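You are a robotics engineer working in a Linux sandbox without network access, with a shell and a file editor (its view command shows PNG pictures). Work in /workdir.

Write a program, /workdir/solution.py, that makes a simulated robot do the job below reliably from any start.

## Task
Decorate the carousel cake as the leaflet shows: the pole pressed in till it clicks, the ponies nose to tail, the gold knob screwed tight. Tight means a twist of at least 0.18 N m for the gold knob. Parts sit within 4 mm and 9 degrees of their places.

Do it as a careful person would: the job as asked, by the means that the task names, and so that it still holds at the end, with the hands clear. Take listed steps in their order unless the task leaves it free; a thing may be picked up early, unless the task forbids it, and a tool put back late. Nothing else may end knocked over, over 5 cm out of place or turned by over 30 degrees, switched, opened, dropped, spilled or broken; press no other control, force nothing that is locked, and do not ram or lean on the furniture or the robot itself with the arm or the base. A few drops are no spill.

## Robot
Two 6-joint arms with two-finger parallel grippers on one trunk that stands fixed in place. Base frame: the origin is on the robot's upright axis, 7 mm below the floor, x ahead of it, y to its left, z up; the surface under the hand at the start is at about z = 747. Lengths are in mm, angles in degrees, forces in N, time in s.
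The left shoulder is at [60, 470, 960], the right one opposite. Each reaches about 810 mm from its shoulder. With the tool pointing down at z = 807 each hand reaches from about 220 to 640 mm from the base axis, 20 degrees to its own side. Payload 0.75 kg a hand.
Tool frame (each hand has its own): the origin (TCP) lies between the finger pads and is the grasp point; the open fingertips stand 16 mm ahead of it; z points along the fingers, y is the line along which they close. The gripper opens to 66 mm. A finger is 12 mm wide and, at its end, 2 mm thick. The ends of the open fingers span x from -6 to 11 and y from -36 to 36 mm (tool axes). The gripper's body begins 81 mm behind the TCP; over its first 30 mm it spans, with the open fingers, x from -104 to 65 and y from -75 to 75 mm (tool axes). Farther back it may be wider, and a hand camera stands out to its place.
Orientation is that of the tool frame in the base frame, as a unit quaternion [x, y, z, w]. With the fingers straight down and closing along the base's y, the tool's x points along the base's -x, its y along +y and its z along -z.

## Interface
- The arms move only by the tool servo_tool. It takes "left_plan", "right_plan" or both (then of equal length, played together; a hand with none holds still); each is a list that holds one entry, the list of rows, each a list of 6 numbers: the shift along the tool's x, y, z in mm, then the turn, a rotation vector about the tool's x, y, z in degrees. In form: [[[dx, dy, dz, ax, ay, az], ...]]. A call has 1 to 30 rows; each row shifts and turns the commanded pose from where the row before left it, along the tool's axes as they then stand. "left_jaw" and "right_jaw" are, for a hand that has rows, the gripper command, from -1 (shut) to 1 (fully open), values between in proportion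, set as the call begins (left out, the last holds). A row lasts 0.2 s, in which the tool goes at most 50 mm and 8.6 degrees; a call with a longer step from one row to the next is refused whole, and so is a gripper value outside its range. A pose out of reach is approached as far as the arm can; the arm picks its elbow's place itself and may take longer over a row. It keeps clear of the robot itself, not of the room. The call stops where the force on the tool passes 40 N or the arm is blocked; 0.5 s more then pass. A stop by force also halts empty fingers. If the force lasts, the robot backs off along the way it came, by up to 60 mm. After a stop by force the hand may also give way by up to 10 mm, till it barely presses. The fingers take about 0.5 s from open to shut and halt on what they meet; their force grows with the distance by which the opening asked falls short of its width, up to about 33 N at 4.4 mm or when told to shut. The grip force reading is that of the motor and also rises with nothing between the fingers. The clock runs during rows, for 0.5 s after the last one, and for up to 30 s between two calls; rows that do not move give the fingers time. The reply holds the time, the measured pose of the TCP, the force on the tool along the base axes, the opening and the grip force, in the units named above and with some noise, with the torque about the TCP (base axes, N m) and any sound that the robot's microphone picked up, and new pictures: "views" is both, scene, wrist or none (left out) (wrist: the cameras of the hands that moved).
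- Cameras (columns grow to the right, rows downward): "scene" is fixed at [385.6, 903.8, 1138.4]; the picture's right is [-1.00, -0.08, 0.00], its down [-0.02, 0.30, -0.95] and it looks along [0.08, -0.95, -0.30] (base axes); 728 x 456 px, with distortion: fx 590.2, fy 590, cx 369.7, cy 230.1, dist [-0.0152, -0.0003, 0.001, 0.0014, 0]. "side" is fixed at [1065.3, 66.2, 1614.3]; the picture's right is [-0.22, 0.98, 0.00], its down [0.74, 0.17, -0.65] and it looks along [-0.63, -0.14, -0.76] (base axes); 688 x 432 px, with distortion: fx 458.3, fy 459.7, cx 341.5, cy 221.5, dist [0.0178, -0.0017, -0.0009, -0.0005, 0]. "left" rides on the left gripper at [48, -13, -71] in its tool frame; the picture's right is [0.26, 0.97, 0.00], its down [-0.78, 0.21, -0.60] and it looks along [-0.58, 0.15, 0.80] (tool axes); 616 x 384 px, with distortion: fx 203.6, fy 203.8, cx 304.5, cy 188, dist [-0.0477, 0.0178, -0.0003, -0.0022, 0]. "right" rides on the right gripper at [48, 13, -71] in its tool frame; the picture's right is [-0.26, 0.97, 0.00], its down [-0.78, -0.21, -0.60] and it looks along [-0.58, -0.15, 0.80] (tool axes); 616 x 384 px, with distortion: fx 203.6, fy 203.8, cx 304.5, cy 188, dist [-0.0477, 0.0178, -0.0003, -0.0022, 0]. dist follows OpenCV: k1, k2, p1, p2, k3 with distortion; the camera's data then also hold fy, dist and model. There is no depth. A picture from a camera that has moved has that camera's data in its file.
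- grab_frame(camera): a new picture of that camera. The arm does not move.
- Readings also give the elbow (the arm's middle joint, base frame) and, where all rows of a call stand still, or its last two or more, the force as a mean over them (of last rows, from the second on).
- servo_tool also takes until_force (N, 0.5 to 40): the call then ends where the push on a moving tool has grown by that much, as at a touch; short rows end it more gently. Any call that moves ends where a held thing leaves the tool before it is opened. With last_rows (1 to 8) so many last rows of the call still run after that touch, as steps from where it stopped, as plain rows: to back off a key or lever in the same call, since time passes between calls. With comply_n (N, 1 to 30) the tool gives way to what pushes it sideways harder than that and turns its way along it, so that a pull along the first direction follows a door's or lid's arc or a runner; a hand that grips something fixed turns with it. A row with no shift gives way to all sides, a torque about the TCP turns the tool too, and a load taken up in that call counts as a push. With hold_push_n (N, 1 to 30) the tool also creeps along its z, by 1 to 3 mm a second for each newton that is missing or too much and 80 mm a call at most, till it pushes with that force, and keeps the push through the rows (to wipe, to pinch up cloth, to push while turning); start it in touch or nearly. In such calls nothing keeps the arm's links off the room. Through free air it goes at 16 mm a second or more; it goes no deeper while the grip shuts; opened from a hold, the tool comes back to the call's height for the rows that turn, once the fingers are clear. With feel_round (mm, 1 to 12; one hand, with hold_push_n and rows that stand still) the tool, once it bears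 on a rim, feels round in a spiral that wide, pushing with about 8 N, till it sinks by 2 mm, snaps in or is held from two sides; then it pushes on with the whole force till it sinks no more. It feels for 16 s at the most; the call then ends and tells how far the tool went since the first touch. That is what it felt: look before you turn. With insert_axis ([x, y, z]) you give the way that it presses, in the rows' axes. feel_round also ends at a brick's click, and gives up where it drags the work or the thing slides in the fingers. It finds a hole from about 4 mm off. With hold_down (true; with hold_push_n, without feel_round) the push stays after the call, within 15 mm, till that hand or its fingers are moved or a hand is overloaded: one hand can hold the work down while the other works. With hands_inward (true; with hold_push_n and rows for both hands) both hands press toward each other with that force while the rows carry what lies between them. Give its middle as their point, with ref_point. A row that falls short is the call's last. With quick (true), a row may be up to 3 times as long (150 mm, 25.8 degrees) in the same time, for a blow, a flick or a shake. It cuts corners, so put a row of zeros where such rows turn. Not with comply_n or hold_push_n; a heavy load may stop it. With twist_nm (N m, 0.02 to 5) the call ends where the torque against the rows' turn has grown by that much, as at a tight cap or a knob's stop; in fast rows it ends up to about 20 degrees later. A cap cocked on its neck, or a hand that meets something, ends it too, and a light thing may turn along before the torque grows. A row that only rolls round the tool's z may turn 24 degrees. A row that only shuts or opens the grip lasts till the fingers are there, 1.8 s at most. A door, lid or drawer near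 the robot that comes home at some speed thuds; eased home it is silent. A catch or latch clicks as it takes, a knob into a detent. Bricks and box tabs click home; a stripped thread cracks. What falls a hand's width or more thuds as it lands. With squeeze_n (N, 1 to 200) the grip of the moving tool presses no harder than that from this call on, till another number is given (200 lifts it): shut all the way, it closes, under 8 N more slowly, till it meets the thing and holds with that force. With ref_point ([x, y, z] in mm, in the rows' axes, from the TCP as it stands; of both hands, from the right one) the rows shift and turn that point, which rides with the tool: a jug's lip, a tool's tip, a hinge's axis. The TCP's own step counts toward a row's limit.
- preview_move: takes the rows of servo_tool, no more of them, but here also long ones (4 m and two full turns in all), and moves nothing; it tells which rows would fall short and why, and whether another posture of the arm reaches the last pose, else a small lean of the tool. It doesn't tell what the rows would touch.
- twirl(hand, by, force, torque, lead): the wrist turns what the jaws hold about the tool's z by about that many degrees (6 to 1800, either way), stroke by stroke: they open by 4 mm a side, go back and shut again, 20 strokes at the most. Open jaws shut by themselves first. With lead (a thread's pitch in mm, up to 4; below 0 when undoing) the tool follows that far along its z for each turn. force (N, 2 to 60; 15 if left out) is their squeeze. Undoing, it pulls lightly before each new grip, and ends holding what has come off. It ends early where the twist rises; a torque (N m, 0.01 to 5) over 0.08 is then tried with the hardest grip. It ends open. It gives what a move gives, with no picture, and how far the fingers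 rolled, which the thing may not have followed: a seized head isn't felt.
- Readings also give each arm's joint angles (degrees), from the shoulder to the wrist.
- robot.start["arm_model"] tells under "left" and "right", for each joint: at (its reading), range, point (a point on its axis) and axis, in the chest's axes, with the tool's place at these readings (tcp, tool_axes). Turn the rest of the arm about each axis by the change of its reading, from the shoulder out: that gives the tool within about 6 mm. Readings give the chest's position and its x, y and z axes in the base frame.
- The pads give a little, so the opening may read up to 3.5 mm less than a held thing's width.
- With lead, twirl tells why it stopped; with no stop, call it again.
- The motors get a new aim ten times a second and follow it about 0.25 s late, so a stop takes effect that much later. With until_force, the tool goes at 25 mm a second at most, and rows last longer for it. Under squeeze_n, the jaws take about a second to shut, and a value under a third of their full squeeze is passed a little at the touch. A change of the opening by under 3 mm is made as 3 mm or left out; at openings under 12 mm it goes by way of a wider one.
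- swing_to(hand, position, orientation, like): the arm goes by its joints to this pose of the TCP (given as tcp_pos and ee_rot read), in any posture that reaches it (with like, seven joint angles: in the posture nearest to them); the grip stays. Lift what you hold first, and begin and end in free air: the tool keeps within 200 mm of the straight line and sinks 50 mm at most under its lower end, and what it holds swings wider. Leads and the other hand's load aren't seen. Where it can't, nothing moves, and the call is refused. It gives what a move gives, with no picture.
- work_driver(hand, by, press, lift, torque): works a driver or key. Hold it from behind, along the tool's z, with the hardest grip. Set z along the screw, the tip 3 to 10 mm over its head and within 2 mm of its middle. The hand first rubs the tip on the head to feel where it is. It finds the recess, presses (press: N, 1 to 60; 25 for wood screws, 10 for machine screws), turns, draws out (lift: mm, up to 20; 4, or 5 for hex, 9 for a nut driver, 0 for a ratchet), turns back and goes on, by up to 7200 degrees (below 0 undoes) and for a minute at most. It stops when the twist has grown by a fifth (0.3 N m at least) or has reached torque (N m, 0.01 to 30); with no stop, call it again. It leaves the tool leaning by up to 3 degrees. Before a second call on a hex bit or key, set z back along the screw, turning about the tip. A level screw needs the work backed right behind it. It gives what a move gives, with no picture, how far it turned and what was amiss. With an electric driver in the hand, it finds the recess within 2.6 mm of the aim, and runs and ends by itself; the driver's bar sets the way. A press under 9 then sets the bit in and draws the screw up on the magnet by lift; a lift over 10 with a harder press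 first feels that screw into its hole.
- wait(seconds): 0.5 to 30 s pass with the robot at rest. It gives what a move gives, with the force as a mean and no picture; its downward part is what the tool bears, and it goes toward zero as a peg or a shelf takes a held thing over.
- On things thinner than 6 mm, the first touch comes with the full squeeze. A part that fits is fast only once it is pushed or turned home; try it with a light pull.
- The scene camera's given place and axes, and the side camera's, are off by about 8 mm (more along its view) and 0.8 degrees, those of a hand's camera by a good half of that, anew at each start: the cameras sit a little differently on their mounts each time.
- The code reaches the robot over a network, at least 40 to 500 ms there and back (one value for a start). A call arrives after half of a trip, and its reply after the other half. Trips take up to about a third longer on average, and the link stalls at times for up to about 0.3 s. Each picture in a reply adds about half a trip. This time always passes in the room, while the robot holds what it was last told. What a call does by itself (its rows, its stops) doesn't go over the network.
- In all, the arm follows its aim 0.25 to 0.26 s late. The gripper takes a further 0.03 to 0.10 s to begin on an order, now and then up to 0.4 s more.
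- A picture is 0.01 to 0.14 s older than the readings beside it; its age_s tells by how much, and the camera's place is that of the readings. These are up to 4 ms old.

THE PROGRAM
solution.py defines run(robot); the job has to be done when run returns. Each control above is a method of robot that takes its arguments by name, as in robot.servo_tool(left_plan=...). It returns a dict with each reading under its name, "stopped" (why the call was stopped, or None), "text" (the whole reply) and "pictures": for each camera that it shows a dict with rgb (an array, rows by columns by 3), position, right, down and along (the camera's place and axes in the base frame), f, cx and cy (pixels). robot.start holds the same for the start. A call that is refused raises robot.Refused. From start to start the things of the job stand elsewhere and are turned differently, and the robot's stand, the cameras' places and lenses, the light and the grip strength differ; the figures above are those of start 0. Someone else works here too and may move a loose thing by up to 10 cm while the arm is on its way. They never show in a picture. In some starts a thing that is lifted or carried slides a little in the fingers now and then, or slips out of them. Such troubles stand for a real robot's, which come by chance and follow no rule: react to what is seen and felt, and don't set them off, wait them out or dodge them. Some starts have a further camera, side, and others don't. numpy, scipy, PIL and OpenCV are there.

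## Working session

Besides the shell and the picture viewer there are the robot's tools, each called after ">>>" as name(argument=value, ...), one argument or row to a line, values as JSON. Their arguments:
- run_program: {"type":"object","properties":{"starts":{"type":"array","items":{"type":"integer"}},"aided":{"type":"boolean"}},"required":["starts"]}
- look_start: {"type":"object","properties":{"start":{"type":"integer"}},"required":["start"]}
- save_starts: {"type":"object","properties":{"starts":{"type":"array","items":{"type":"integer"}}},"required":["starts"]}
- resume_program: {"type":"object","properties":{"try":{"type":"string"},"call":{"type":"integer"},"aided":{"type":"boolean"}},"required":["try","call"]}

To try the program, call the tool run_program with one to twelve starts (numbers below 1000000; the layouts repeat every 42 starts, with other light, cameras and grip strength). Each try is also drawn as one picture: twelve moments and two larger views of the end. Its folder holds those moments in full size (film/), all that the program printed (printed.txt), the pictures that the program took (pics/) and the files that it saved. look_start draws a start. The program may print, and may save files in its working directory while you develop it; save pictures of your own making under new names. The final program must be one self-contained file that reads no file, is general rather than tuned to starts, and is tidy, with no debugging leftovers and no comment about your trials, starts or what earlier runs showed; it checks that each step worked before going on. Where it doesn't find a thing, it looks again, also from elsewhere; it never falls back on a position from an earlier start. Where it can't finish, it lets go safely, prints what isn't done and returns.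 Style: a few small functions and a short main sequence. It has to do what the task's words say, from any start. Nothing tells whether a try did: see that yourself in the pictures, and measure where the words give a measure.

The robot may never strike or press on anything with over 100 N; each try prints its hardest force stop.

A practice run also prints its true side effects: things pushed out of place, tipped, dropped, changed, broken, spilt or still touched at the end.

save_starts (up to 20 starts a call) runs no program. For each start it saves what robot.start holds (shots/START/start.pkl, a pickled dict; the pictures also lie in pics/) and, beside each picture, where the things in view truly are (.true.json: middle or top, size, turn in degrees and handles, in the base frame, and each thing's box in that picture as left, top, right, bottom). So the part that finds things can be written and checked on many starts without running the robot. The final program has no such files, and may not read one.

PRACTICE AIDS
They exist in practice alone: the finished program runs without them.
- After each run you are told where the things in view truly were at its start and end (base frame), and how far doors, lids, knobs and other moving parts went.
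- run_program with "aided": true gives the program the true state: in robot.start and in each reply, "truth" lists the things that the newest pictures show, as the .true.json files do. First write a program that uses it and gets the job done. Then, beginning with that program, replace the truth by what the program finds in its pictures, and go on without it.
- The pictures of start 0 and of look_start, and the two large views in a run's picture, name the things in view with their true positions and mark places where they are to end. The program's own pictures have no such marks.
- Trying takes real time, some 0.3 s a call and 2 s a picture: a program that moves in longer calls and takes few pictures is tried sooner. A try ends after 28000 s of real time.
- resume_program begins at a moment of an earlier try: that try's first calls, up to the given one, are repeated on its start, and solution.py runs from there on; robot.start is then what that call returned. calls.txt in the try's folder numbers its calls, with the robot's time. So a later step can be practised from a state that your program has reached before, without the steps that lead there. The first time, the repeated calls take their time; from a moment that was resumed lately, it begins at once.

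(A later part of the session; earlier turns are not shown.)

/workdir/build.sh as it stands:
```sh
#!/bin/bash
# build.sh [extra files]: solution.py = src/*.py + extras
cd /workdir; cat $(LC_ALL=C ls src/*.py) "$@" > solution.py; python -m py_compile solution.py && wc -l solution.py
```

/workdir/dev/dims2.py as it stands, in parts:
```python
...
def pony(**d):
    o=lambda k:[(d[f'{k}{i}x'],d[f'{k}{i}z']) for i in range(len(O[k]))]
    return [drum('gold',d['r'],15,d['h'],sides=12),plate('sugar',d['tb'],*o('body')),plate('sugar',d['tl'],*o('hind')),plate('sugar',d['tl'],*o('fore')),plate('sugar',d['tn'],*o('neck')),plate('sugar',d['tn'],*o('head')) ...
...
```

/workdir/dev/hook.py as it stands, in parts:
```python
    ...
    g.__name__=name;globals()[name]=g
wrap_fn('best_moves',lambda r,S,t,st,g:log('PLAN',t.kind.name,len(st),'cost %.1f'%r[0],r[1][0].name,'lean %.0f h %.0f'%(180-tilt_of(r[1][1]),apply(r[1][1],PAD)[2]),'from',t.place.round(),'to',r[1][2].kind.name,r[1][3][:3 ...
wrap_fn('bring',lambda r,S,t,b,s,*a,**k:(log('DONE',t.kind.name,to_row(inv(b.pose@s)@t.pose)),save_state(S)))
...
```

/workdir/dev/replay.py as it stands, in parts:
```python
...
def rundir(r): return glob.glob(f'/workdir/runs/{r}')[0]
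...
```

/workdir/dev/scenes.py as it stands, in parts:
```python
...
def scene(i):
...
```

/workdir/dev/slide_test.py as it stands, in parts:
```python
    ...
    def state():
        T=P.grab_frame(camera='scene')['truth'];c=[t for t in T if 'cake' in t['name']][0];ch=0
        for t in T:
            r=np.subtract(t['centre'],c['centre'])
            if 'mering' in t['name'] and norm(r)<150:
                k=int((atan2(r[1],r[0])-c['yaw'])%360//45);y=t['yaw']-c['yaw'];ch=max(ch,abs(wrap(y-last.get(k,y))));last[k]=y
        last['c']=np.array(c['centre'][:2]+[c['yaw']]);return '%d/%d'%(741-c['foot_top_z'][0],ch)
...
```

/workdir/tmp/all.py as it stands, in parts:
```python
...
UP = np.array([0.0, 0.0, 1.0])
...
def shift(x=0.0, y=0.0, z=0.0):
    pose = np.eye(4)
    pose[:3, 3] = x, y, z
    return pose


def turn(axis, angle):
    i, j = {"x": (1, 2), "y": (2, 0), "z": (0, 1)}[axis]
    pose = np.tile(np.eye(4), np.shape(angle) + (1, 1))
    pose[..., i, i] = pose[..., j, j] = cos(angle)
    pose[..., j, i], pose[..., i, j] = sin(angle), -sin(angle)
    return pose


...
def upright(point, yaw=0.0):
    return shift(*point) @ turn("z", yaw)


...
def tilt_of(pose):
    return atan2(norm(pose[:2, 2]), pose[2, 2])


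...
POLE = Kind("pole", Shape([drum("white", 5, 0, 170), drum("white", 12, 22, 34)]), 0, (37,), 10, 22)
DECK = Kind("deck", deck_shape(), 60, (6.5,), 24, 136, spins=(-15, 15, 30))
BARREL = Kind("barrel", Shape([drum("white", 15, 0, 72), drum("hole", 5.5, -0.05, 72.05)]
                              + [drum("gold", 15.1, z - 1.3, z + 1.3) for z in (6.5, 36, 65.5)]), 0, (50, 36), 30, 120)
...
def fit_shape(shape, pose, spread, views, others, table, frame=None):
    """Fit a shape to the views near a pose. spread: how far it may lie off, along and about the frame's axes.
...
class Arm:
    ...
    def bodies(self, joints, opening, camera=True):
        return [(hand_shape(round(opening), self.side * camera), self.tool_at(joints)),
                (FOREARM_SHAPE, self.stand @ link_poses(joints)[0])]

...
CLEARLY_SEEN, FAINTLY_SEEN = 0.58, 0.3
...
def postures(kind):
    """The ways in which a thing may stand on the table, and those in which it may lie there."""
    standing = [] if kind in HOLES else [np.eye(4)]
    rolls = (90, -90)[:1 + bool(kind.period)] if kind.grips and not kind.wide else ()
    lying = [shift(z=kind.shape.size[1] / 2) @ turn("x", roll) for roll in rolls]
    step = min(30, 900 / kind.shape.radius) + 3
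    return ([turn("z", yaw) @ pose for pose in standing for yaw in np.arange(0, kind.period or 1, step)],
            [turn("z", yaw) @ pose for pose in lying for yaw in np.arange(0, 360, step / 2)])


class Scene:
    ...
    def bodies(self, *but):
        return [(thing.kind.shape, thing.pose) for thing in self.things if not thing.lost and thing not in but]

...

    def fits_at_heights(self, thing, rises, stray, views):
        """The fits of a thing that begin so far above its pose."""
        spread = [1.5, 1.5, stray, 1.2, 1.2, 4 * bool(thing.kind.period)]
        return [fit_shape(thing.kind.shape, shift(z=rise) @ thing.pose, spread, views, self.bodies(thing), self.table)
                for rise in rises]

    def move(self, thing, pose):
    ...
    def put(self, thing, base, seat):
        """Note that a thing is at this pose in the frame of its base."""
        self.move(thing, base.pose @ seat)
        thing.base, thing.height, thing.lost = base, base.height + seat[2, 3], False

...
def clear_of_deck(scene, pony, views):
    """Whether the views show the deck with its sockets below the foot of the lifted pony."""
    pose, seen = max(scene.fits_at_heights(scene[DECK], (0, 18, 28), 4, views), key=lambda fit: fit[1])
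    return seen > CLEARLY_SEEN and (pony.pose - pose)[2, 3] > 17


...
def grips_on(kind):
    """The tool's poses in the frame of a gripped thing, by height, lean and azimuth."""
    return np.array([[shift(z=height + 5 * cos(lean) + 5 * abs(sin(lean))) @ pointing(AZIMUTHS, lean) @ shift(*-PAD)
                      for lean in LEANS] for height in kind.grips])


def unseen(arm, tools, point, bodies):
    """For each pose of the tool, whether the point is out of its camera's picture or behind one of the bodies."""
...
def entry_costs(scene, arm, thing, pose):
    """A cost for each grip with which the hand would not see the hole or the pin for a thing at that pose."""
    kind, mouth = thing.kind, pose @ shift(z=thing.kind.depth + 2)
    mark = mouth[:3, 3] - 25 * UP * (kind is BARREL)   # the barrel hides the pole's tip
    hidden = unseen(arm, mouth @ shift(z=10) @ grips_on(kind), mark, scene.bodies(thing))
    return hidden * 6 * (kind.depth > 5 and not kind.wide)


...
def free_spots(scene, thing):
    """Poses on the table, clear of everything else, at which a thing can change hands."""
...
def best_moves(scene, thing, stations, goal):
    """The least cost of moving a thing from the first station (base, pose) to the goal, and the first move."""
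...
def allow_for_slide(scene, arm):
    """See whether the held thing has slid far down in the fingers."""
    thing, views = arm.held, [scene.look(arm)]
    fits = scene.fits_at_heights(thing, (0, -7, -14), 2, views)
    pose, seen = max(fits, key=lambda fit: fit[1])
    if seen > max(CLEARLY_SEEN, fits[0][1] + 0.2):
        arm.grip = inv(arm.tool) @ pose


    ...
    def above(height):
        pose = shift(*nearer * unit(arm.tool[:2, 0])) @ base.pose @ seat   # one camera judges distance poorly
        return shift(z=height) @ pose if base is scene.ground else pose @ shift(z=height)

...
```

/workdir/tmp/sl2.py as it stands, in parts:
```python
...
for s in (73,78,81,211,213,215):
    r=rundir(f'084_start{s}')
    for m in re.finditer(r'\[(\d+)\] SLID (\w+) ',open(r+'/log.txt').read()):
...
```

View /workdir/tmp/a.png

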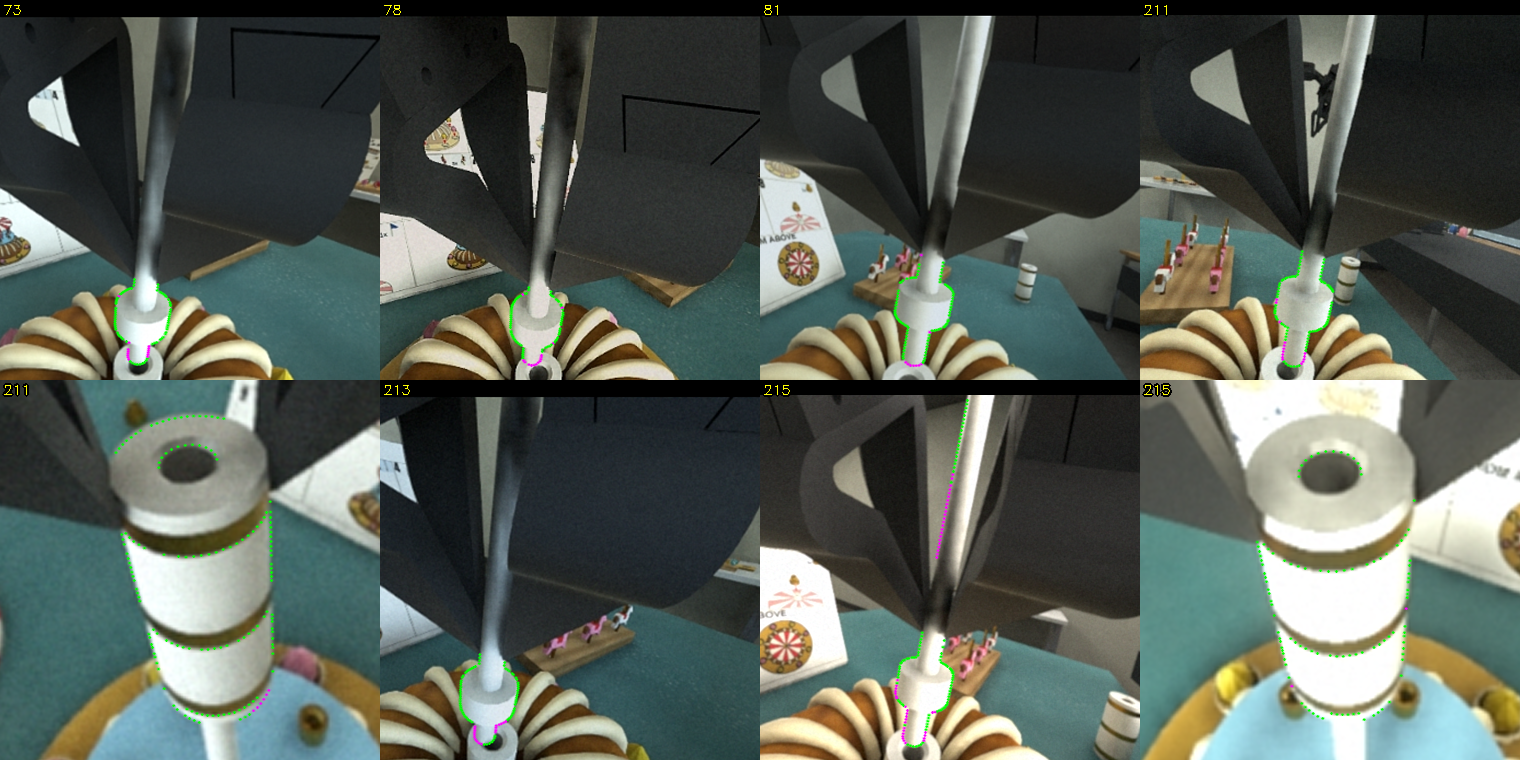

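```bash
cd /workdir && python - <<'E'
from dev.ed import sub
sub('src/i_*','''    fits = scene.fits_at_heights(thing, (0, -7, -14), 2, views)
    pose, seen = max(fits, key=lambda fit: fit[1])
    if seen > max(CLEARLY_SEEN, fits[0][1] + 0.2):
        arm.grip = inv(arm.tool) @ pose
''','''    seen, rise = max(scene.rises(thing, (0, -7, -14), 2, views), key=lambda fit: fit[0] + 0.2 * (fit[1] > -5))
    if seen > CLEARLY_SEEN and rise < -5:
        arm.grip = inv(arm.tool) @ shift(z=rise) @ thing.pose
''')
sub('src/f_*','''    def fits_at_heights(self, thing, rises, stray, views):
        """The fits of a thing that begin so far above its pose."""
        spread = [1.5, 1.5, stray, 1.2, 1.2, 4 * bool(thing.kind.period)]
        return [fit_shape(thing.kind.shape, shift(z=rise) @ thing.pose, spread, views, self.bodies(thing), self.table)
                for rise in rises]
''','''    def rises(self, thing, guesses, stray, views):
        """For each guess at how far a thing is above its pose: how well it is seen near there, and how far above."""
        spread, others = [1.5, 1.5, stray, 1.2, 1.2, 4 * bool(thing.kind.period)], self.bodies(thing)
        for guess in guesses:
            pose, seen = fit_shape(thing.kind.shape, shift(z=guess) @ thing.pose, spread, views, others, self.table)
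            yield seen, (pose - thing.pose)[2, 3]
''')
sub('src/f_*','''    pose, seen = max(scene.fits_at_heights(scene[DECK], (0, 18, 28), 4, views), key=lambda fit: fit[1])
    return seen > CLEARLY_SEEN and (pony.pose - pose)[2, 3] > 17
''','''    seen, rise = max(scene.rises(scene[DECK], (0, 18, 28), 4, views))
    return seen > CLEARLY_SEEN and (pony.place - scene[DECK].place)[2] - rise > 17
''')
sub('src/g_*','''    mark = mouth[:3, 3] - 25 * UP * (kind is BARREL)   # the barrel hides the pole's tip
    hidden = unseen(arm, mouth @ shift(z=10) @ grips_on(kind), mark, scene.bodies(thing))
''','''    tools = mouth @ shift(z=10) @ grips_on(kind)
    hidden = unseen(arm, tools, mouth[:3, 3], scene.bodies(thing))
    if kind is BARREL:   # it hides the pole's tip, so more of the pole has to be in the picture
        hidden |= unseen(arm, tools, mouth[:3, 3] - 25 * UP, [])
''')
sub('src/f_*','''    """The ways in which a thing may stand on the table, and those in which it may lie there."""''','''    """The ways in which a thing may stand on the table, and those in which it may lie there.

    The barrel's ends are alike: the one that lies nearer to the robot counts as its top.
    """''')
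sub('src/f_*','''np.arange(0, 360, step / 2)])''','''np.arange(180 * (kind is BARREL), 360, step / 2)])''')
E
cat > tmp/pl.py <<'E'
import sys;sys.path.insert(0,'/workdir')
from dev.replay import *
def show(S,tag):
    b=S[BARREL];goal=S[POLE].pose@shift(z=50);st=[(b.base,b.pose),(S[POLE],goal)]
    for extra in ([],[(S.ground,s) for s in free_spots(S,b)]):
        c,(a,g,h,p)=best_moves(S,b,st+extra,1);print(tag,'cost %.1f'%c,a.name,'lean %.0f'%(180-tilt_of(g)),h.kind.name,p[:3,3].round(),end=' | ')
        if c<7: break
    print()
for s,n in ((73,590),(78,634),(213,646),(211,605),(213,624)): show(state(rundir(f'084_start{s}'),n),s)
S=state(rundir('084_start73'),590)
print(entry_costs(S,S.arms[1],S[BARREL],S[POLE].pose@shift(z=50))[:,:,0])
for yaw in (180,200,230,270,320,355): S.put(S[BARREL],S.ground,upright([690,-460,755],yaw)@turn('x',90)@shift(z=-36));show(S,yaw)
E
python tmp/pl.py
```

```text
73 cost 2.9 right lean 35 pole [465.   1. 857.] | 
78 cost 3.0 right lean 35 pole [500. -20. 863.] | 
213 cost 3.2 right lean 35 pole [433.  33. 849.] | 
211 cost 2.6 right lean 21 pole [404.   7. 846.] | 
213 cost 3.2 right lean 35 pole [433.  33. 849.] | 
[[0 0 0 0 0 0 0 0 6 6 6 6 6 6]
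 [0 0 0 0 0 0 0 0 0 6 6 6 6 6]]
180 cost 13.8 right lean 70 pole [465.   1. 857.] | 180 cost 13.8 right lean 70 pole [465.   1. 857.] | 
200 cost 11.9 right lean 70 pole [465.   1. 857.] | 200 cost 11.9 right lean 70 pole [465.   1. 857.] | 
230 cost 10.5 right lean 70 pole [465.   1. 857.] | 230 cost 10.5 right lean 70 pole [465.   1. 857.] | 
270 cost 10.9 right lean 56 pole [465.   1. 857.] | 270 cost 10.9 right lean 56 pole [465.   1. 857.] | 
320 cost 10.1 right lean 49 pole [465.   1. 857.] | 320 cost 10.1 right lean 49 pole [465.   1. 857.] | 
355 cost 12.2 right lean 70 pole [465.   1. 857.] | 355 cost 12.2 right lean 70 pole [465.   1. 857.] | 
```

```bash
cd /workdir && ls && ./build.sh && wc -l solution.py && cat solution.py | sed -n 1,700p
```

```text
__pycache__
build.sh
data
dev
lay.py
lg
mont.py
pics
runs
shots
solution.py
src
start0
tmp
tw
1803 solution.py
1803 solution.py
"""Decorates the carousel cake as its leaflet shows.

The arms calibrate themselves from their hand cameras, find each part by fitting its shape to the pictures,
set it in place and look whether it sits. Lengths are in mm, angles in degrees, poses are 4x4 matrices.
"""
from contextlib import contextmanager, suppress
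from dataclasses import dataclass
from functools import cached_property, lru_cache
from itertools import combinations

import cv2
import numpy as np
from numpy.linalg import inv, norm
from scipy import ndimage
from scipy.spatial import KDTree
from scipy.spatial.transform import Rotation

# ---------------------------------------------------------------- poses and kinematics

UP = np.array([0.0, 0.0, 1.0])
UPPER_ARM, ELBOW_OFFSET, FOREARM, HAND = 300.0, 59.5, 300.0, 199.8
JOINT_LOW = np.array([-120, -60, 26, -150, 12, -166])
JOINT_HIGH = np.array([120, 66, 168, 150, 120, 166])


def sin(angle):
    return np.sin(np.radians(angle))


def cos(angle):
    return np.cos(np.radians(angle))


def atan2(y, x):
    return np.degrees(np.arctan2(y, x))


def wrap(angle, period=360):
    return (angle + period / 2) % period - period / 2


def unit(vectors):
    return vectors / (norm(vectors, axis=-1, keepdims=True) + 1e-12)


def shift(x=0.0, y=0.0, z=0.0):
    pose = np.eye(4)
    pose[:3, 3] = x, y, z
    return pose


def turn(axis, angle):
    i, j = {"x": (1, 2), "y": (2, 0), "z": (0, 1)}[axis]
    pose = np.tile(np.eye(4), np.shape(angle) + (1, 1))
    pose[..., i, i] = pose[..., j, j] = cos(angle)
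    pose[..., j, i], pose[..., i, j] = sin(angle), -sin(angle)
    return pose


def from_row(row):
    """The pose for a shift and a rotation vector."""
    pose = shift(*row[:3])
    pose[:3, :3] = cv2.Rodrigues(np.radians(row[3:6]))[0]
    return pose


def to_row(pose):
    return np.r_[pose[:3, 3], Rotation.from_matrix(pose[:3, :3]).as_rotvec(degrees=True)]


def apply(pose, points):
    return np.asarray(points, float) @ pose[:3, :3].T + pose[:3, 3]


def upright(point, yaw=0.0):
    return shift(*point) @ turn("z", yaw)


def yaw_of(pose):
    return atan2(pose[1, 0], pose[0, 0])


def tilt_of(pose):
    return atan2(norm(pose[:2, 2]), pose[2, 2])


def between(start, end, share):
    return start @ from_row(to_row(inv(start) @ end) * share)


def camera_pose(picture):
    pose = shift(*picture["position"])
    pose[:3, :3] = Rotation.from_matrix(np.c_[picture["right"], picture["down"], picture["along"]]).as_matrix()
    return pose


def pointing(azimuth, lean, roll=0.0):
    """The tool pointing down, its fingers leaning toward the azimuth."""
    return turn("z", azimuth) @ turn("y", 180 - np.asarray(lean)) @ turn("z", roll)


def link_poses(joints):
    """The poses of the forearm (at the elbow) and of the tool, seen from the shoulder."""
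    q = np.moveaxis(np.asarray(joints, float), -1, 0)
    elbow = turn("z", q[0]) @ turn("y", q[1]) @ shift(ELBOW_OFFSET, 0, UPPER_ARM) @ turn("y", q[2]) @ turn("z", q[3])
    return elbow, elbow @ shift(z=FOREARM) @ turn("y", q[4]) @ turn("z", q[5]) @ shift(z=HAND)


def solve_joints(tools):
    """The joint angles for one or many tool poses; NaN where they are out of reach."""
    wrist = tools[..., :3, 3] - HAND * tools[..., :3, 2]
    upper, offset = np.hypot(UPPER_ARM, ELBOW_OFFSET), atan2(ELBOW_OFFSET, UPPER_ARM)
    stretch = ((wrist ** 2).sum(-1) - upper ** 2 - FOREARM ** 2) / (2 * upper * FOREARM)
    bend = np.degrees(np.arccos(np.where(abs(stretch) <= 1, stretch, np.nan)))
    waist = atan2(wrist[..., 1], wrist[..., 0])
    lift = (atan2(norm(wrist[..., :2], axis=-1), wrist[..., 2]) - offset
            - atan2(FOREARM * sin(bend), upper + FOREARM * stretch))
    rest = np.swapaxes(turn("z", waist) @ turn("y", lift + bend + offset), -1, -2) @ tools
    return np.stack([waist, lift, bend + offset, atan2(rest[..., 1, 2], rest[..., 0, 2]),
                     atan2(norm(rest[..., :2, 2], axis=-1), rest[..., 2, 2]),
                     atan2(rest[..., 2, 1], -rest[..., 2, 0])], -1)


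def joint_margin(joints):
    return np.nan_to_num(np.minimum(joints - JOINT_LOW, JOINT_HIGH - joints).min(-1), nan=-99)


def within_reach(tool, reach):
    """The pose, drawn level toward the shoulder as far as the wrist needs to lie within that distance."""
    wrist = tool[:3, 3] - HAND * tool[:3, 2]
    excess = norm(wrist[:2]) - np.sqrt(max(reach ** 2 - wrist[2] ** 2, 0))
    return shift(*-max(excess, 0) * unit(wrist[:2])) @ tool


# ---------------------------------------------------------------- shapes

# Mean and spread of each colour: log brightness, log red/green, log green/blue.
PALETTE = {
    "unknown": (4.6, 0.0, 0.0, 9, 9, 9),
    "table": (4.72, -0.36, 0.02, 0.40, 0.10, 0.07),
    "hand": (4.0, 0.0, 0.04, 0.45, 0.08, 0.10),
    "finger": (4.0, 0.0, 0.04, 0.45, 0.08, 0.10),
    "hole": (4.0, 0.1, 0.1, 0.60, 0.30, 0.30),
    "white": (5.4, 0.0, 0.03, 0.30, 0.06, 0.07),
    "grey": (4.95, 0.02, 0.06, 0.50, 0.06, 0.08),
    "gold": (4.3, 0.2, 0.75, 0.45, 0.20, 0.25),
    "board": (4.7, 0.28, 0.82, 0.35, 0.08, 0.15),
    "cake": (4.9, 0.2, 0.45, 0.60, 0.25, 0.22),
    "ring": (5.1, 0.14, 0.38, 0.30, 0.08, 0.18),
    "wood": (4.9, 0.23, 0.42, 0.35, 0.08, 0.13),
    "yellow": (4.9, 0.12, 1.05, 0.35, 0.07, 0.25),
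    "pink": (5.15, 0.33, -0.18, 0.35, 0.14, 0.08),
    "sugar": (5.35, 0.1, -0.05, 0.30, 0.18, 0.11),
    "brown": (4.35, 0.45, 0.5, 0.45, 0.15, 0.2),
    "red": (4.65, 1.05, -0.12, 0.40, 0.25, 0.12),
    "sky": (5.15, -0.27, -0.13, 0.25, 0.08, 0.05),
    "blue": (4.7, -0.55, -0.50, 0.45, 0.18, 0.15),
}
COLOUR = {name: index for index, name in enumerate(PALETTE)}
COLOUR_MEAN, COLOUR_SPREAD = np.hsplit(np.array(list(PALETTE.values()), np.float32), 2)


def circle(radius, z, sides=24, at=(0, 0), phase=0.0):
    angles = np.arange(sides) * 360 / sides + phase
    return np.c_[at[0] + radius * cos(angles), at[1] + radius * sin(angles), np.full(sides, z)]


def drum(colour, radius, low, high, top_radius=None, **how):
    return colour, circle(radius, low, **how), circle(top_radius or radius, high, **how)


def rectangle(x0, x1, y0, y1, z):
    return np.array([[x0, y0, z], [x1, y0, z], [x1, y1, z], [x0, y1, z]], float)


def box(colour, x0, x1, y0, y1, low, high):
    return colour, rectangle(x0, x1, y0, y1, low), rectangle(x0, x1, y0, y1, high)


def plate(colour, thickness, *outline):
    """An upright plate with this outline in x and z."""
    return (colour, *(np.array([[x, side * thickness / 2, z] for x, z in outline]) for side in (-1, 1)))


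class Shape:
    """Convex coloured solids, each spanned between two loops of points, with samples along their edges."""

    def __init__(self, solids, spacing=1.5):
        planes, edges, self.first_plane = [], [], []
        for colour, low, high in solids:
            count, middle = len(low), (low.mean(0) + high.mean(0)) / 2
            corners = [(low[i], low[i - 1], high[i]) for i in range(count)] + [low[:3], high[:3]]
            normals = unit(np.array([np.cross(b - a, c - a) for a, b, c in corners]))
            anchors = np.array([corner[0] for corner in corners])
            normals *= np.sign((normals * (anchors - middle)).sum(1))[:, None]
            self.first_plane.append(len(planes))
            planes += list(np.c_[normals, (normals * anchors).sum(1)])
            for i in range(count):
                for a, b, other in ((low[i], low[i - 1], count), (high[i], high[i - 1], count + 1),
                                    (low[i], high[i], (i + 1) % count)):
                    steps = int(norm(b - a) / spacing) + 1
                    edges += [(a + (b - a) * (k + 0.5) / steps, unit(b - a), normals[i], normals[other])
                              for k in range(steps)]
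        self.planes, self.sharp = np.array(planes, np.float32), np.ones(len(edges), bool)
        self.points, self.tangents, *self.faces = np.array(edges).transpose(1, 0, 2)
        self.colours = np.array([COLOUR[solid[0]] for solid in solids])
        self.corners = [np.r_[low, high] for _, low, high in solids]
        self.middle, self.size = (self.points.min(0) + self.points.max(0)) / 2, np.ptp(self.points, axis=0)
        self.radius = norm(self.points - self.middle, axis=1).max() + spacing

    def cast(self, origin, rays):
        """For each ray the distance to the first solid that it meets, and that solid's colour."""
        distance, colour = np.full(len(rays), np.inf), np.zeros(len(rays), int)
        near = norm(np.cross(self.middle - origin, rays), axis=1) < self.radius
        if near.any():
            slope = rays[near].astype(np.float32) @ self.planes[:, :3].T + np.float32(1e-12)
            reach = (self.planes[:, 3] - self.planes[:, :3] @ origin.astype(np.float32)) / slope
            enter = np.maximum.reduceat(np.where(slope < 0, reach, 0), self.first_plane, axis=1)
            leave = np.minimum.reduceat(np.where(slope > 0, reach, np.inf), self.first_plane, axis=1)
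            enter[enter > leave] = np.inf
            distance[near], colour[near] = enter.min(1), self.colours[enter.argmin(1)]
        return distance, colour

    def top_view(self, pose, step):
        """Seen from above on a grid round the pose: the points met (NaN heights beside it) and their colours."""
        size = (self.radius + norm(self.middle)) // step + 4
        grid = np.dstack(np.meshgrid(*[np.arange(-size, size + 1) * step] * 2, 0.0, indexing="ij")) + pose[:3, 3]
        eye = pose[:3, 3] + 2e4 * UP
        rays = unit(grid.reshape(-1, 3) - eye)
        distance, colour = self.cast(apply(inv(pose), eye), rays @ pose[:3, :3])
        grid[..., 2] = np.where(distance < np.inf, eye[2] + distance * rays[:, 2], np.nan).reshape(grid.shape[:2])
        return grid, colour.reshape(grid.shape[:2])

    @cached_property
    def cloud(self):
        """Points on its edges and upper faces."""
        step = 4 + self.radius / 60
        points = np.r_[self.points, self.top_view(np.eye(4), step)[0].reshape(-1, 3)]
        points = points[np.isfinite(points[:, 2])]
        return points[np.unique(points // step, axis=0, return_index=True)[1]]

    def gaps(self, points, limit):
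        """For each solid, how far at least all the points lie outside it, up to the limit."""
        points = points[(abs(points - self.middle) < self.size / 2 + limit).all(1)].astype(np.float32)
        heights = self.planes[:, :3] @ points.T - self.planes[:, 3:]
        return np.array([part.max(0).min(initial=limit) for part in np.split(heights, self.first_plane[1:])])


@lru_cache(maxsize=None)
def hand_shape(opening, camera_side=0):
    """The fingers, the gripper and the wrist in the tool's frame; with a side, the hand camera too."""
    solids = []
    for side in (-1, 1):
        loops = [rectangle(x0, x1, side * (opening / 2 + inner), side * (opening / 2 + outer), z)
                 for x0, x1, inner, outer, z in ((-3, 7.5, 0, 2.5, 16), (-8.5, 13, 0, 8, 0), (-28, 31, 4, 25, -45),
                                                 (-24, 24, 5, 26, -81))]
        solids += lofted("hand", loops)
    solids += [box("hand", -36, 32, -75, 75, -104, -81), box("hand", -45, 28, -38, 38, -235, -104),
               box("hand", -120, -70, -25, 25, -140, -88), box("hand", -70, -45, -22, 22, -140, -112)]
    if camera_side:
        solids.append(box("hand", 32, 68, -25 * camera_side, -camera_side, -88, -70))
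    return Shape(solids, spacing=12)


def lofted(colour, loops):
    return [(colour, low, high) for low, high in zip(loops, loops[1:])]


def cake_shape():
    solids = [drum("board", 141.5, 0, BOARD, sides=48), drum("grey", 13, 40, 90)]
    section = [(r, 0, z) for r, z in ((22, BOARD), (94, BOARD), (104, 30), (104, 50), (96, 68), (79, 81), (58, 83),
                                      (38, 74), (22, 52))]
    solids += lofted("cake", [apply(turn("z", angle), section) for angle in range(0, 361, 20)])
    for ring in RINGS:
        solids += [drum("ring", 17.7, BOARD, 16.5, at=ring, sides=12),
                   drum("board", 13.1, 16.5, 16.55, at=ring, sides=12)]
    shape = Shape(solids)
    radii = norm(shape.points[:, :2], axis=1)
    shape.sharp = (radii > 105) | (radii < 20) & (shape.points[:, 2] > 65)   # the sponge has no exact outline
    return shape


def deck_shape():
    return Shape([drum("sky", 74, 0, 4, sides=48), drum("sky", 12, 4, 16), drum("hole", 5.5, 16, 16.05)]
                 + [drum("gold", 7.1, 4, 17, at=socket, sides=16) for socket in SOCKETS])


def canopy_shape():
    solids = [drum("white", 78, 0, 7.5, sides=32), drum("white", 78, 7.5, 21.7, 12, sides=32),
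              drum("white", 12, 21.7, 36), drum("hole", 5.5, 36, 36.05)]
    section = [[12.05, 0, 21.75], [78.05, 0, 7.55], [78.05, 0, 0], [12.05, 0, 0]]
    for stripe in range(0, 360, 45):
        solids += lofted("red", [apply(turn("z", stripe + angle), section) for angle in (0, 11.25, 22.5)])
    return Shape(solids)


def pony_shape():
    return Shape([
        drum("gold", 2.45, 0, 80, sides=12),
        plate("sugar", 11, (-16, 42.5), (-12.4, 46.4), (8.5, 46.2), (12, 42.5), (12.6, 35), (9.4, 33), (-12, 32.8),
              (-14.8, 35)),
        plate("sugar", 8.3, (-15.2, 35.8), (-9.6, 31.7), (-15.7, 24.1), (-18.6, 25.1)),
        plate("sugar", 8.3, (8.1, 32.1), (13.3, 35.1), (17.2, 26.8), (15, 25.2)),
        plate("sugar", 8.1, (4, 45.3), (12.8, 40), (16, 55), (12, 59.8)),
        plate("sugar", 8.1, (12.8, 61.3), (21.7, 51.3), (20.2, 48), (12.8, 52.8)),
        plate("red", 11.9, (-6.7, 47), (4.4, 47), (3.3, 39), (-5.5, 39)),
        plate("brown", 5, (-15.7, 45.4), (-21.2, 42), (-20.8, 33.7), (-14.9, 34.5)),
        plate("brown", 5, (2.7, 47), (8.5, 58.5), (11.5, 58.5), (6, 47))])


def holder_shape(x, y, height, holes, radius):
    return Shape([box("wood", -x, x, -y, y, 0, height)]
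                 + [drum("hole", radius, height, height + 0.05, at=hole, sides=12) for hole in holes], spacing=3)


def meringue_shape(colour):
    return Shape(lofted(colour, [circle(r, z, 16) for r, z in ((11, 0), (12, 7), (11.1, 15), (6.2, 22), (0.8, 29))]))


@dataclass(eq=False)
class Kind:
    """A sort of thing, and how it is handled. Its frame has the origin at the middle of its foot."""
    name: str
    shape: Shape
    period: float = 0       # the least turn after which it looks the same; 0 if it is round
    grips: tuple = ()       # the heights down to which the fingertips may reach to grip it, the best first
    width: float = 0        # its width there
    depth: float = 0        # how far it goes into or onto its place
    squeeze: float = 200
    spins: tuple = ()       # turns to try when it is looked for, since it spins easily

    @property
    def stands(self):
        """Whether it can stand on the bare table."""
        return self.width > 20

    @property
    def wide(self):
        """Whether it hides what is under it from the hand that holds it."""
< truncated lines 358-432 >
...le(self, pixels):
        """The picture's values at a two-dimensional array of pixels."""
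        return cv2.remap(self.rgb, pixels.astype(np.float32), None, cv2.INTER_LINEAR,
                         borderMode=cv2.BORDER_REPLICATE).astype(np.float32)

    def tones(self, pixels):
        """Like sample, in the palette's terms."""
        mix = np.array([[1 / 3, 1, 0], [1 / 3, -1, 1], [1 / 3, 0, -1]], np.float32)
        return np.log(self.sample(pixels) + 12) @ mix - self.cast


def colour_misfit(tones, colour):
    return (((tones - COLOUR_MEAN[colour]) / COLOUR_SPREAD[colour]) ** 2).sum(-1)


def colour_cast(tones):
    """How far a picture's tones lie off the palette's: roughly by the hand and the table, then finely by the table."""
    def having(colour, tint, misfit):
        return tones[colour_misfit(tones - tint, COLOUR[colour]) < misfit] - COLOUR_MEAN[COLOUR[colour]]

    tint = max(np.outer(np.linspace(-0.2, 0.2, 11), [0, 1, 0]),
               key=lambda tint: len(having("hand", tint, 3)) + len(having("table", tint, 3)))
    return np.median(np.r_[having("table", tint, 5), [tint] * 60], axis=0).astype(np.float32)


def likeness(tones, colour):
    return 1 / (1 + (colour_misfit(tones, colour) / 12) ** 2)


def trace(view, bodies, points, table):
    """Distance and colour of what the camera sees toward each point, among the bodies (shape, pose)."""
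    origin = view.pose[:3, 3]
    rays = unit(points - origin)
    distance = (table - origin[2]) / np.minimum(rays[:, 2], -1e-6)
    behind = norm((origin + rays * distance[:, None] - points)[:, :2], axis=1)
    colour = np.where(behind < 120, COLOUR["table"], COLOUR["unknown"])
    distance += 20
    for shape, pose in bodies + view.blockers:
        reach, tint = shape.cast((origin - pose[:3, 3]) @ pose[:3, :3], rays @ pose[:3, :3])
        colour, distance = np.where(reach < distance, tint, colour), np.minimum(reach, distance)
    return distance, colour


class Outline:
    """The colour edges that a shape at a pose should show in a view."""

    def __init__(self, view, shape, pose, others, table, most=260):
        self.view = view
        sight = shape.points - apply(inv(pose), view.pose[:3, 3])
        rim = (sight * shape.faces[0]).sum(1) * (sight * shape.faces[1]).sum(1) < 0
        pixels = view.project(apply(pose, shape.points))
        chosen = np.flatnonzero(rim & shape.sharp & view.shows(pixels))
        chosen = chosen[np.sort(np.unique(pixels[chosen] // 2 @ [1, 1000], return_index=True)[1])]
        chosen = chosen[::len(chosen) // (3 * most) + 1]
        points, depth = apply(pose, shape.points[chosen]), norm(sight[chosen], axis=1)
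        tangents = shape.tangents[chosen] @ pose[:3, :3].T
        aside = unit(np.cross(points - view.pose[:3, 3], tangents)) * depth[:, None] * 1.4 / view.focus[0]
        reach, colours = trace(view, others + [(shape, pose)], np.r_[points - aside, points + aside,
                                                                     points - aside / 8, points + aside / 8], table)
        reach, colours = reach.reshape(4, -1), colours.reshape(4, -1)
        by_hand = (colours == COLOUR["hand"]) & (reach < depth + 3)
        colours = np.where(colours == COLOUR["hand"], COLOUR["unknown"], colours)
        good = ((colours[0] != colours[1]) & (colours[:2] == colours[2:]).all(0) & ~by_hand.any(0)
                & (reach[2:].max(0) > depth - 1))
        good = np.flatnonzero(good)[::good.sum() // most + 1]
        normals = unit(view.project(points + 0.1 * tangents) - pixels[chosen]) @ [[0, 1], [-1, 0]]
        normals *= np.sign((normals * (view.project(points + aside) - pixels[chosen])).sum(1))[:, None]
        self.points, self.normals, self.colours = shape.points[chosen][good], normals[good], colours[:2, good]

    def pixels(self, pose):
        return self.view.project(apply(pose, self.points))

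    def strength(self, pixels, gap):
        """How much the picture looks like each edge at these pixels (tries by edges by 2), from 0 to 1."""
        first, second = self.colours
        before, after = (self.view.tones(pixels + side * gap * self.normals) for side in (-1, 1))
        swapped = (np.sqrt(colour_misfit(after, first)) + np.sqrt(colour_misfit(before, second))
                   - np.sqrt(colour_misfit(before, first)) - np.sqrt(colour_misfit(after, second)))
        contrast = np.tanh(norm(before - after, axis=-1) / 0.2)
        return likeness(before, first) * likeness(after, second) * contrast * np.clip(swapped / 2.5, 0, 1)

    def measure(self, pose, span):
        """For each edge: how far along its normal it is seen, how clearly, and which side is the brighter."""
        steps = np.arange(-span - 2, span + 2.1, 0.5)
        pixels = self.pixels(pose) + steps[:, None, None] * self.normals
        score = self.strength(pixels, 1.5)
        values = ndimage.gaussian_filter1d(self.view.sample(pixels), 1.2, axis=0, order=1, mode="nearest")
        slope = norm(values, axis=-1)
        peak = (slope >= np.roll(slope, 1, 0)) & (slope > np.roll(slope, -1, 0)) & (abs(steps) <= span)[:, None]
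        best = (score * peak * np.sqrt(slope) * np.exp(-0.5 * (steps[:, None] / span) ** 2)).argmax(0)
        each = np.arange(len(best))
        left, top, right = (slope[best + k, each] for k in (-1, 0, 1))
        offset = steps[best] + 0.25 * np.clip((right - left) / (2 * top - left - right + 1e-6), -1, 1)
        return offset, (score * peak)[best, each], np.tanh(values[best, each].sum(1) / 10)


def search_pose(outlines, posed, guess, spread, rng):
    """Random search, narrowing round by round, for the change of pose that lays the outlines on edges."""
    for scale, gap in ((1.0, 3.0), (0.45, 2.0), (0.2, 1.5)):
        tries = guess + np.r_[np.zeros((1, 6)), rng.normal(size=(350, 6))] * spread * scale
        poses = np.array([posed(change) for change in tries])
        score = -0.004 * ((tries / spread) ** 2).sum(1) * sum(len(outline.points) for outline in outlines)
        for outline in outlines:
            points = outline.points @ poses[:, :3, :3].transpose(0, 2, 1) + poses[:, None, :3, 3]
            score += outline.strength(outline.view.project(points), gap).sum(1)
        guess = tries[score.argmax()]
    return guess


def refine_pose(outlines, posed, guess, spread, span):
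    """One robust least-squares step; each view may also be shifted a little and its bright things swollen."""
    matrix, vector, hits = np.diag(spread ** -2.0), -guess / spread ** 2, []
    for outline in outlines:
        offset, clarity, brighter = outline.measure(posed(guess), span)
        base = outline.pixels(posed(guess))
        slopes = [((outline.pixels(posed(guess + 0.01 * axis)) - base) * outline.normals).sum(1) / 0.01
                  for axis in np.eye(6)]
        slopes = np.c_[np.transpose(slopes), outline.normals, brighter]
        weight = clarity / (1 + (2.5 * offset / span) ** 2) / 0.7 ** 2
        full, pull = slopes.T @ (slopes * weight[:, None]), slopes.T @ (weight * offset)
        leak = full[:6, 6:] @ inv(full[6:, 6:] + np.eye(3) / 0.3 ** 2)
        matrix, vector = matrix + full[:6, :6] - leak @ full[6:, :6], vector + pull[:6] - leak @ pull[6:]
        hits += list((clarity > 0.15) & (abs(offset) < 1.3))
    return guess + np.linalg.solve(matrix, vector), np.sum(hits) / (len(hits) + 4)


def fit_shape(shape, pose, spread, views, others, table, frame=None):
    """Fit a shape to the views near a pose. spread: how far it may lie off, along and about the frame's axes.

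    Gives the pose and the share of its edges that were seen there.
    """
    frame = upright(pose[:3, 3]) if frame is None else frame
    spread, local = np.maximum(spread, 1e-3), inv(frame) @ pose
    guess, seen, rng = np.zeros(6), 0.0, np.random.default_rng(0)

    def posed(change):
        return frame @ from_row(change) @ local

    for spans in ((), (4, 3, 3), (2.5, 2, 2, 2)):
        outlines = [Outline(view, shape, posed(guess), others, table, 260 if spans else 90) for view in views]
        outlines = [outline for outline in outlines if len(outline.points) > 5]
        if not spans:
            guess = search_pose(outlines, posed, guess, spread, rng)
        for span in spans:
            guess, seen = refine_pose(outlines, posed, guess, spread, span)
    return posed(guess), seen


# ---------------------------------------------------------------- one arm

HOME = np.array([0.0, -25, 115, 0, 75, 0])
JOINT_STIFFNESS = np.array([150, 265, 227, 15, 37, 12])
# How far off the camera's mount (6), the shoulder's mount (6), the joints' zeros (6) and their sag (4) may be.
FAULT_SPREAD = np.array([6, 6, 10, 0.6, 0.6, 0.6, 1.5, 1.5, 1.5, 0.3, 0.3, 0.01, 1, 1, 1, 3, 3, 3, 0.5, 0.5, 0.5, 0.5])


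class Trouble(Exception):
    """A step did not work."""


def joint_error(faults, joints):
    _, lift, bend, roll, pitch, _ = np.moveaxis(joints, -1, 0)
    forearm = sin(lift + bend)
    loads = [sin(lift + 11) + 0.6 * forearm - 1.2, forearm - 1, forearm * sin(roll) * sin(pitch),
             forearm * cos(roll) * cos(pitch) + cos(lift + bend) * sin(pitch)]
    error = np.zeros_like(joints) + faults[12:18]
    error[..., 1:5] += faults[18:] * np.stack(loads, -1)
    return error


def joint_play(joints):
    """How far friction makes each joint trail its command."""
    return np.array([0.25, 0.18 + 0.3 * (sin(joints[1] + 11) + sin(joints[1] + joints[2])), 0.27, 0.05, 0.05, 0.05])


def leverage(joints):
    """How far the tool goes along each axis for a degree of each joint."""
    places = link_poses(joints + np.eye(7, 6) * 0.01)[1][:, :3, 3]
    return (places[:6] - places[6]).T / 0.01


def stretch(start, end, length, angle):
    """Even steps of the joints, in none of which the tool goes or turns farther than that."""
    poses = link_poses(np.linspace(start, end, 9))[1]
    rows = np.array([to_row(inv(a) @ b) for a, b in zip(poses, poses[1:])])
    steps = 8 * max(norm(rows[:, :3], axis=1).max() / length, norm(rows[:, 3:], axis=1).max() / angle)
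    return list(np.linspace(start, end, int(steps) + 2)[1:])


class Arm:
    """Moves one arm in true joint angles, allowing for the faults of its readings and the play in its joints."""

    def __init__(self, robot, name, side):
        self.robot, self.name, self.side = robot, name, side
        self.shoulder, self.tips, self.faults = shift(60, 470 * side, 960), np.eye(4), 0 * FAULT_SPREAD
        self.held, self.grip = None, None   # the thing in the hand, and its pose in the tool's frame
        self.snags = []                     # the tool's poses at which it has been stopped
        self.made_up = np.zeros(6)          # the sum of the joints' misses that have been made up for
        self.note(robot.start)
        self.command, self.heard = self.reading, ""
        self.mount = inv(self.shoulder @ link_poses(self.reading)[1]) @ camera_pose(robot.start["pictures"][name])

    def note(self, reply):
        joints = np.delete(reply[f"{self.name}_joint angles"], 2) * [-self.side, 1, 1, -self.side, 1, -self.side]
        rounding = reply[f"{self.name}_tcp_pos"] - (self.shoulder @ link_poses(joints)[1])[:3, 3]
        self.reading = joints + np.linalg.pinv(leverage(joints)) @ rounding
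        self.opening, self.reply = reply[f"{self.name}_grip_width"], reply

    def camera_at(self, reading, faults):
        flange = link_poses(reading + joint_error(faults, reading))[1]
        return self.shoulder @ from_row(faults[6:]) @ flange @ self.mount @ from_row(faults)

    @property
    def stand(self):
        return self.shoulder @ from_row(self.faults[6:])

    @property
    def joints(self):
        return self.reading + joint_error(self.faults, self.reading)

    @property
    def tool(self):
        return self.tool_at(self.joints)

    def tool_at(self, joints):
        return self.stand @ link_poses(joints)[1] @ self.tips

    def solve(self, tools):
        return solve_joints(inv(self.stand) @ tools @ inv(self.tips))

    def solve_nearest(self, tool, reach=603):
        return solve_joints(within_reach(inv(self.stand) @ tool @ inv(self.tips), reach))

    def bodies(self, joints, opening, camera=True):
        return [(hand_shape(round(opening), self.side * camera), self.tool_at(joints)),
                (FOREARM_SHAPE, self.stand @ link_poses(joints)[0])]

    def send(self, rows, **options):
        for first in range(0, len(rows), 30):
            plan = [np.round(rows[first:first + 30], 4).tolist()]
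            self.note(self.robot.servo_tool(**{f"{self.name}_plan": plan}, **options))
            self.heard += self.reply.get("heard", "")
            stop = self.reply["stopped"] or "fell short" * ("out of reach" in self.reply["text"])
            if stop:
                self.command = self.reading
                if "torque" in stop:
                    return
                self.give_up(stop)

    def give_up(self, reason):
        self.snags.append(self.tool)
        raise Trouble(f"the {self.name} arm {reason}")

    def follow(self, path, push=0.0, toward=-UP, **options):
        """Go through these joint angles, the command leading each joint by its play and by a push (N).

        Without a push the tool is taken to be in free air, and what it misses its aim by is made up for later.
        """
        path = np.vstack([self.reading, path - joint_error(self.faults, np.array(path))])
        give = push * np.degrees(np.degrees(toward @ leverage(path[-1]) / 1000) / JOINT_STIFFNESS)
        commands = [self.command]
        for joints, step in zip(path[1:], np.diff(path, axis=0)):
            commands += stretch(commands[-1], joints + give + joint_play(joints) * np.clip(step / 0.1, -1, 1), 48, 8.3)
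        poses = link_poses(commands)[1]
        self.send([to_row(inv(a) @ b) for a, b in zip(poses, poses[1:])], **options)
        if not self.reply["stopped"]:
            miss = (0 if push else 0.5) * np.clip(path[-1] - self.reading, -1, 1)
            self.command, self.made_up = commands[-1] - miss, self.made_up + miss

    def sweep(self, waypoints, **options):
        """Go by the joints from waypoint to waypoint, slowing down at each."""
        path = [self.joints]
        for joints in waypoints:
            path += stretch(path[-1], joints, 38, 7)
            path.insert(-1, 0.25 * path[-2] + 0.75 * joints)
        self.follow(path[1:], **options)

    def glide(self, goal, step=15.0, **options):
        """Take the tool straight to a pose."""
        row = to_row(inv(self.tool) @ goal)
        shares = np.linspace(0, 1, int(max(norm(row[:3]), 2.5 * norm(row[3:])) / step) + 2)[1:]
        self.follow([self.solve_nearest(between(self.tool, goal, share)) for share in shares], **options)

    def settle(self, goal, tolerance, point=(0, 0, 0)):
        """Correct the tool's pose in free air till that point of it is where the goal would have it."""
        made_up = self.made_up
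        for limit in (np.inf, np.inf, np.inf, 15, 12, 10, 8):
```

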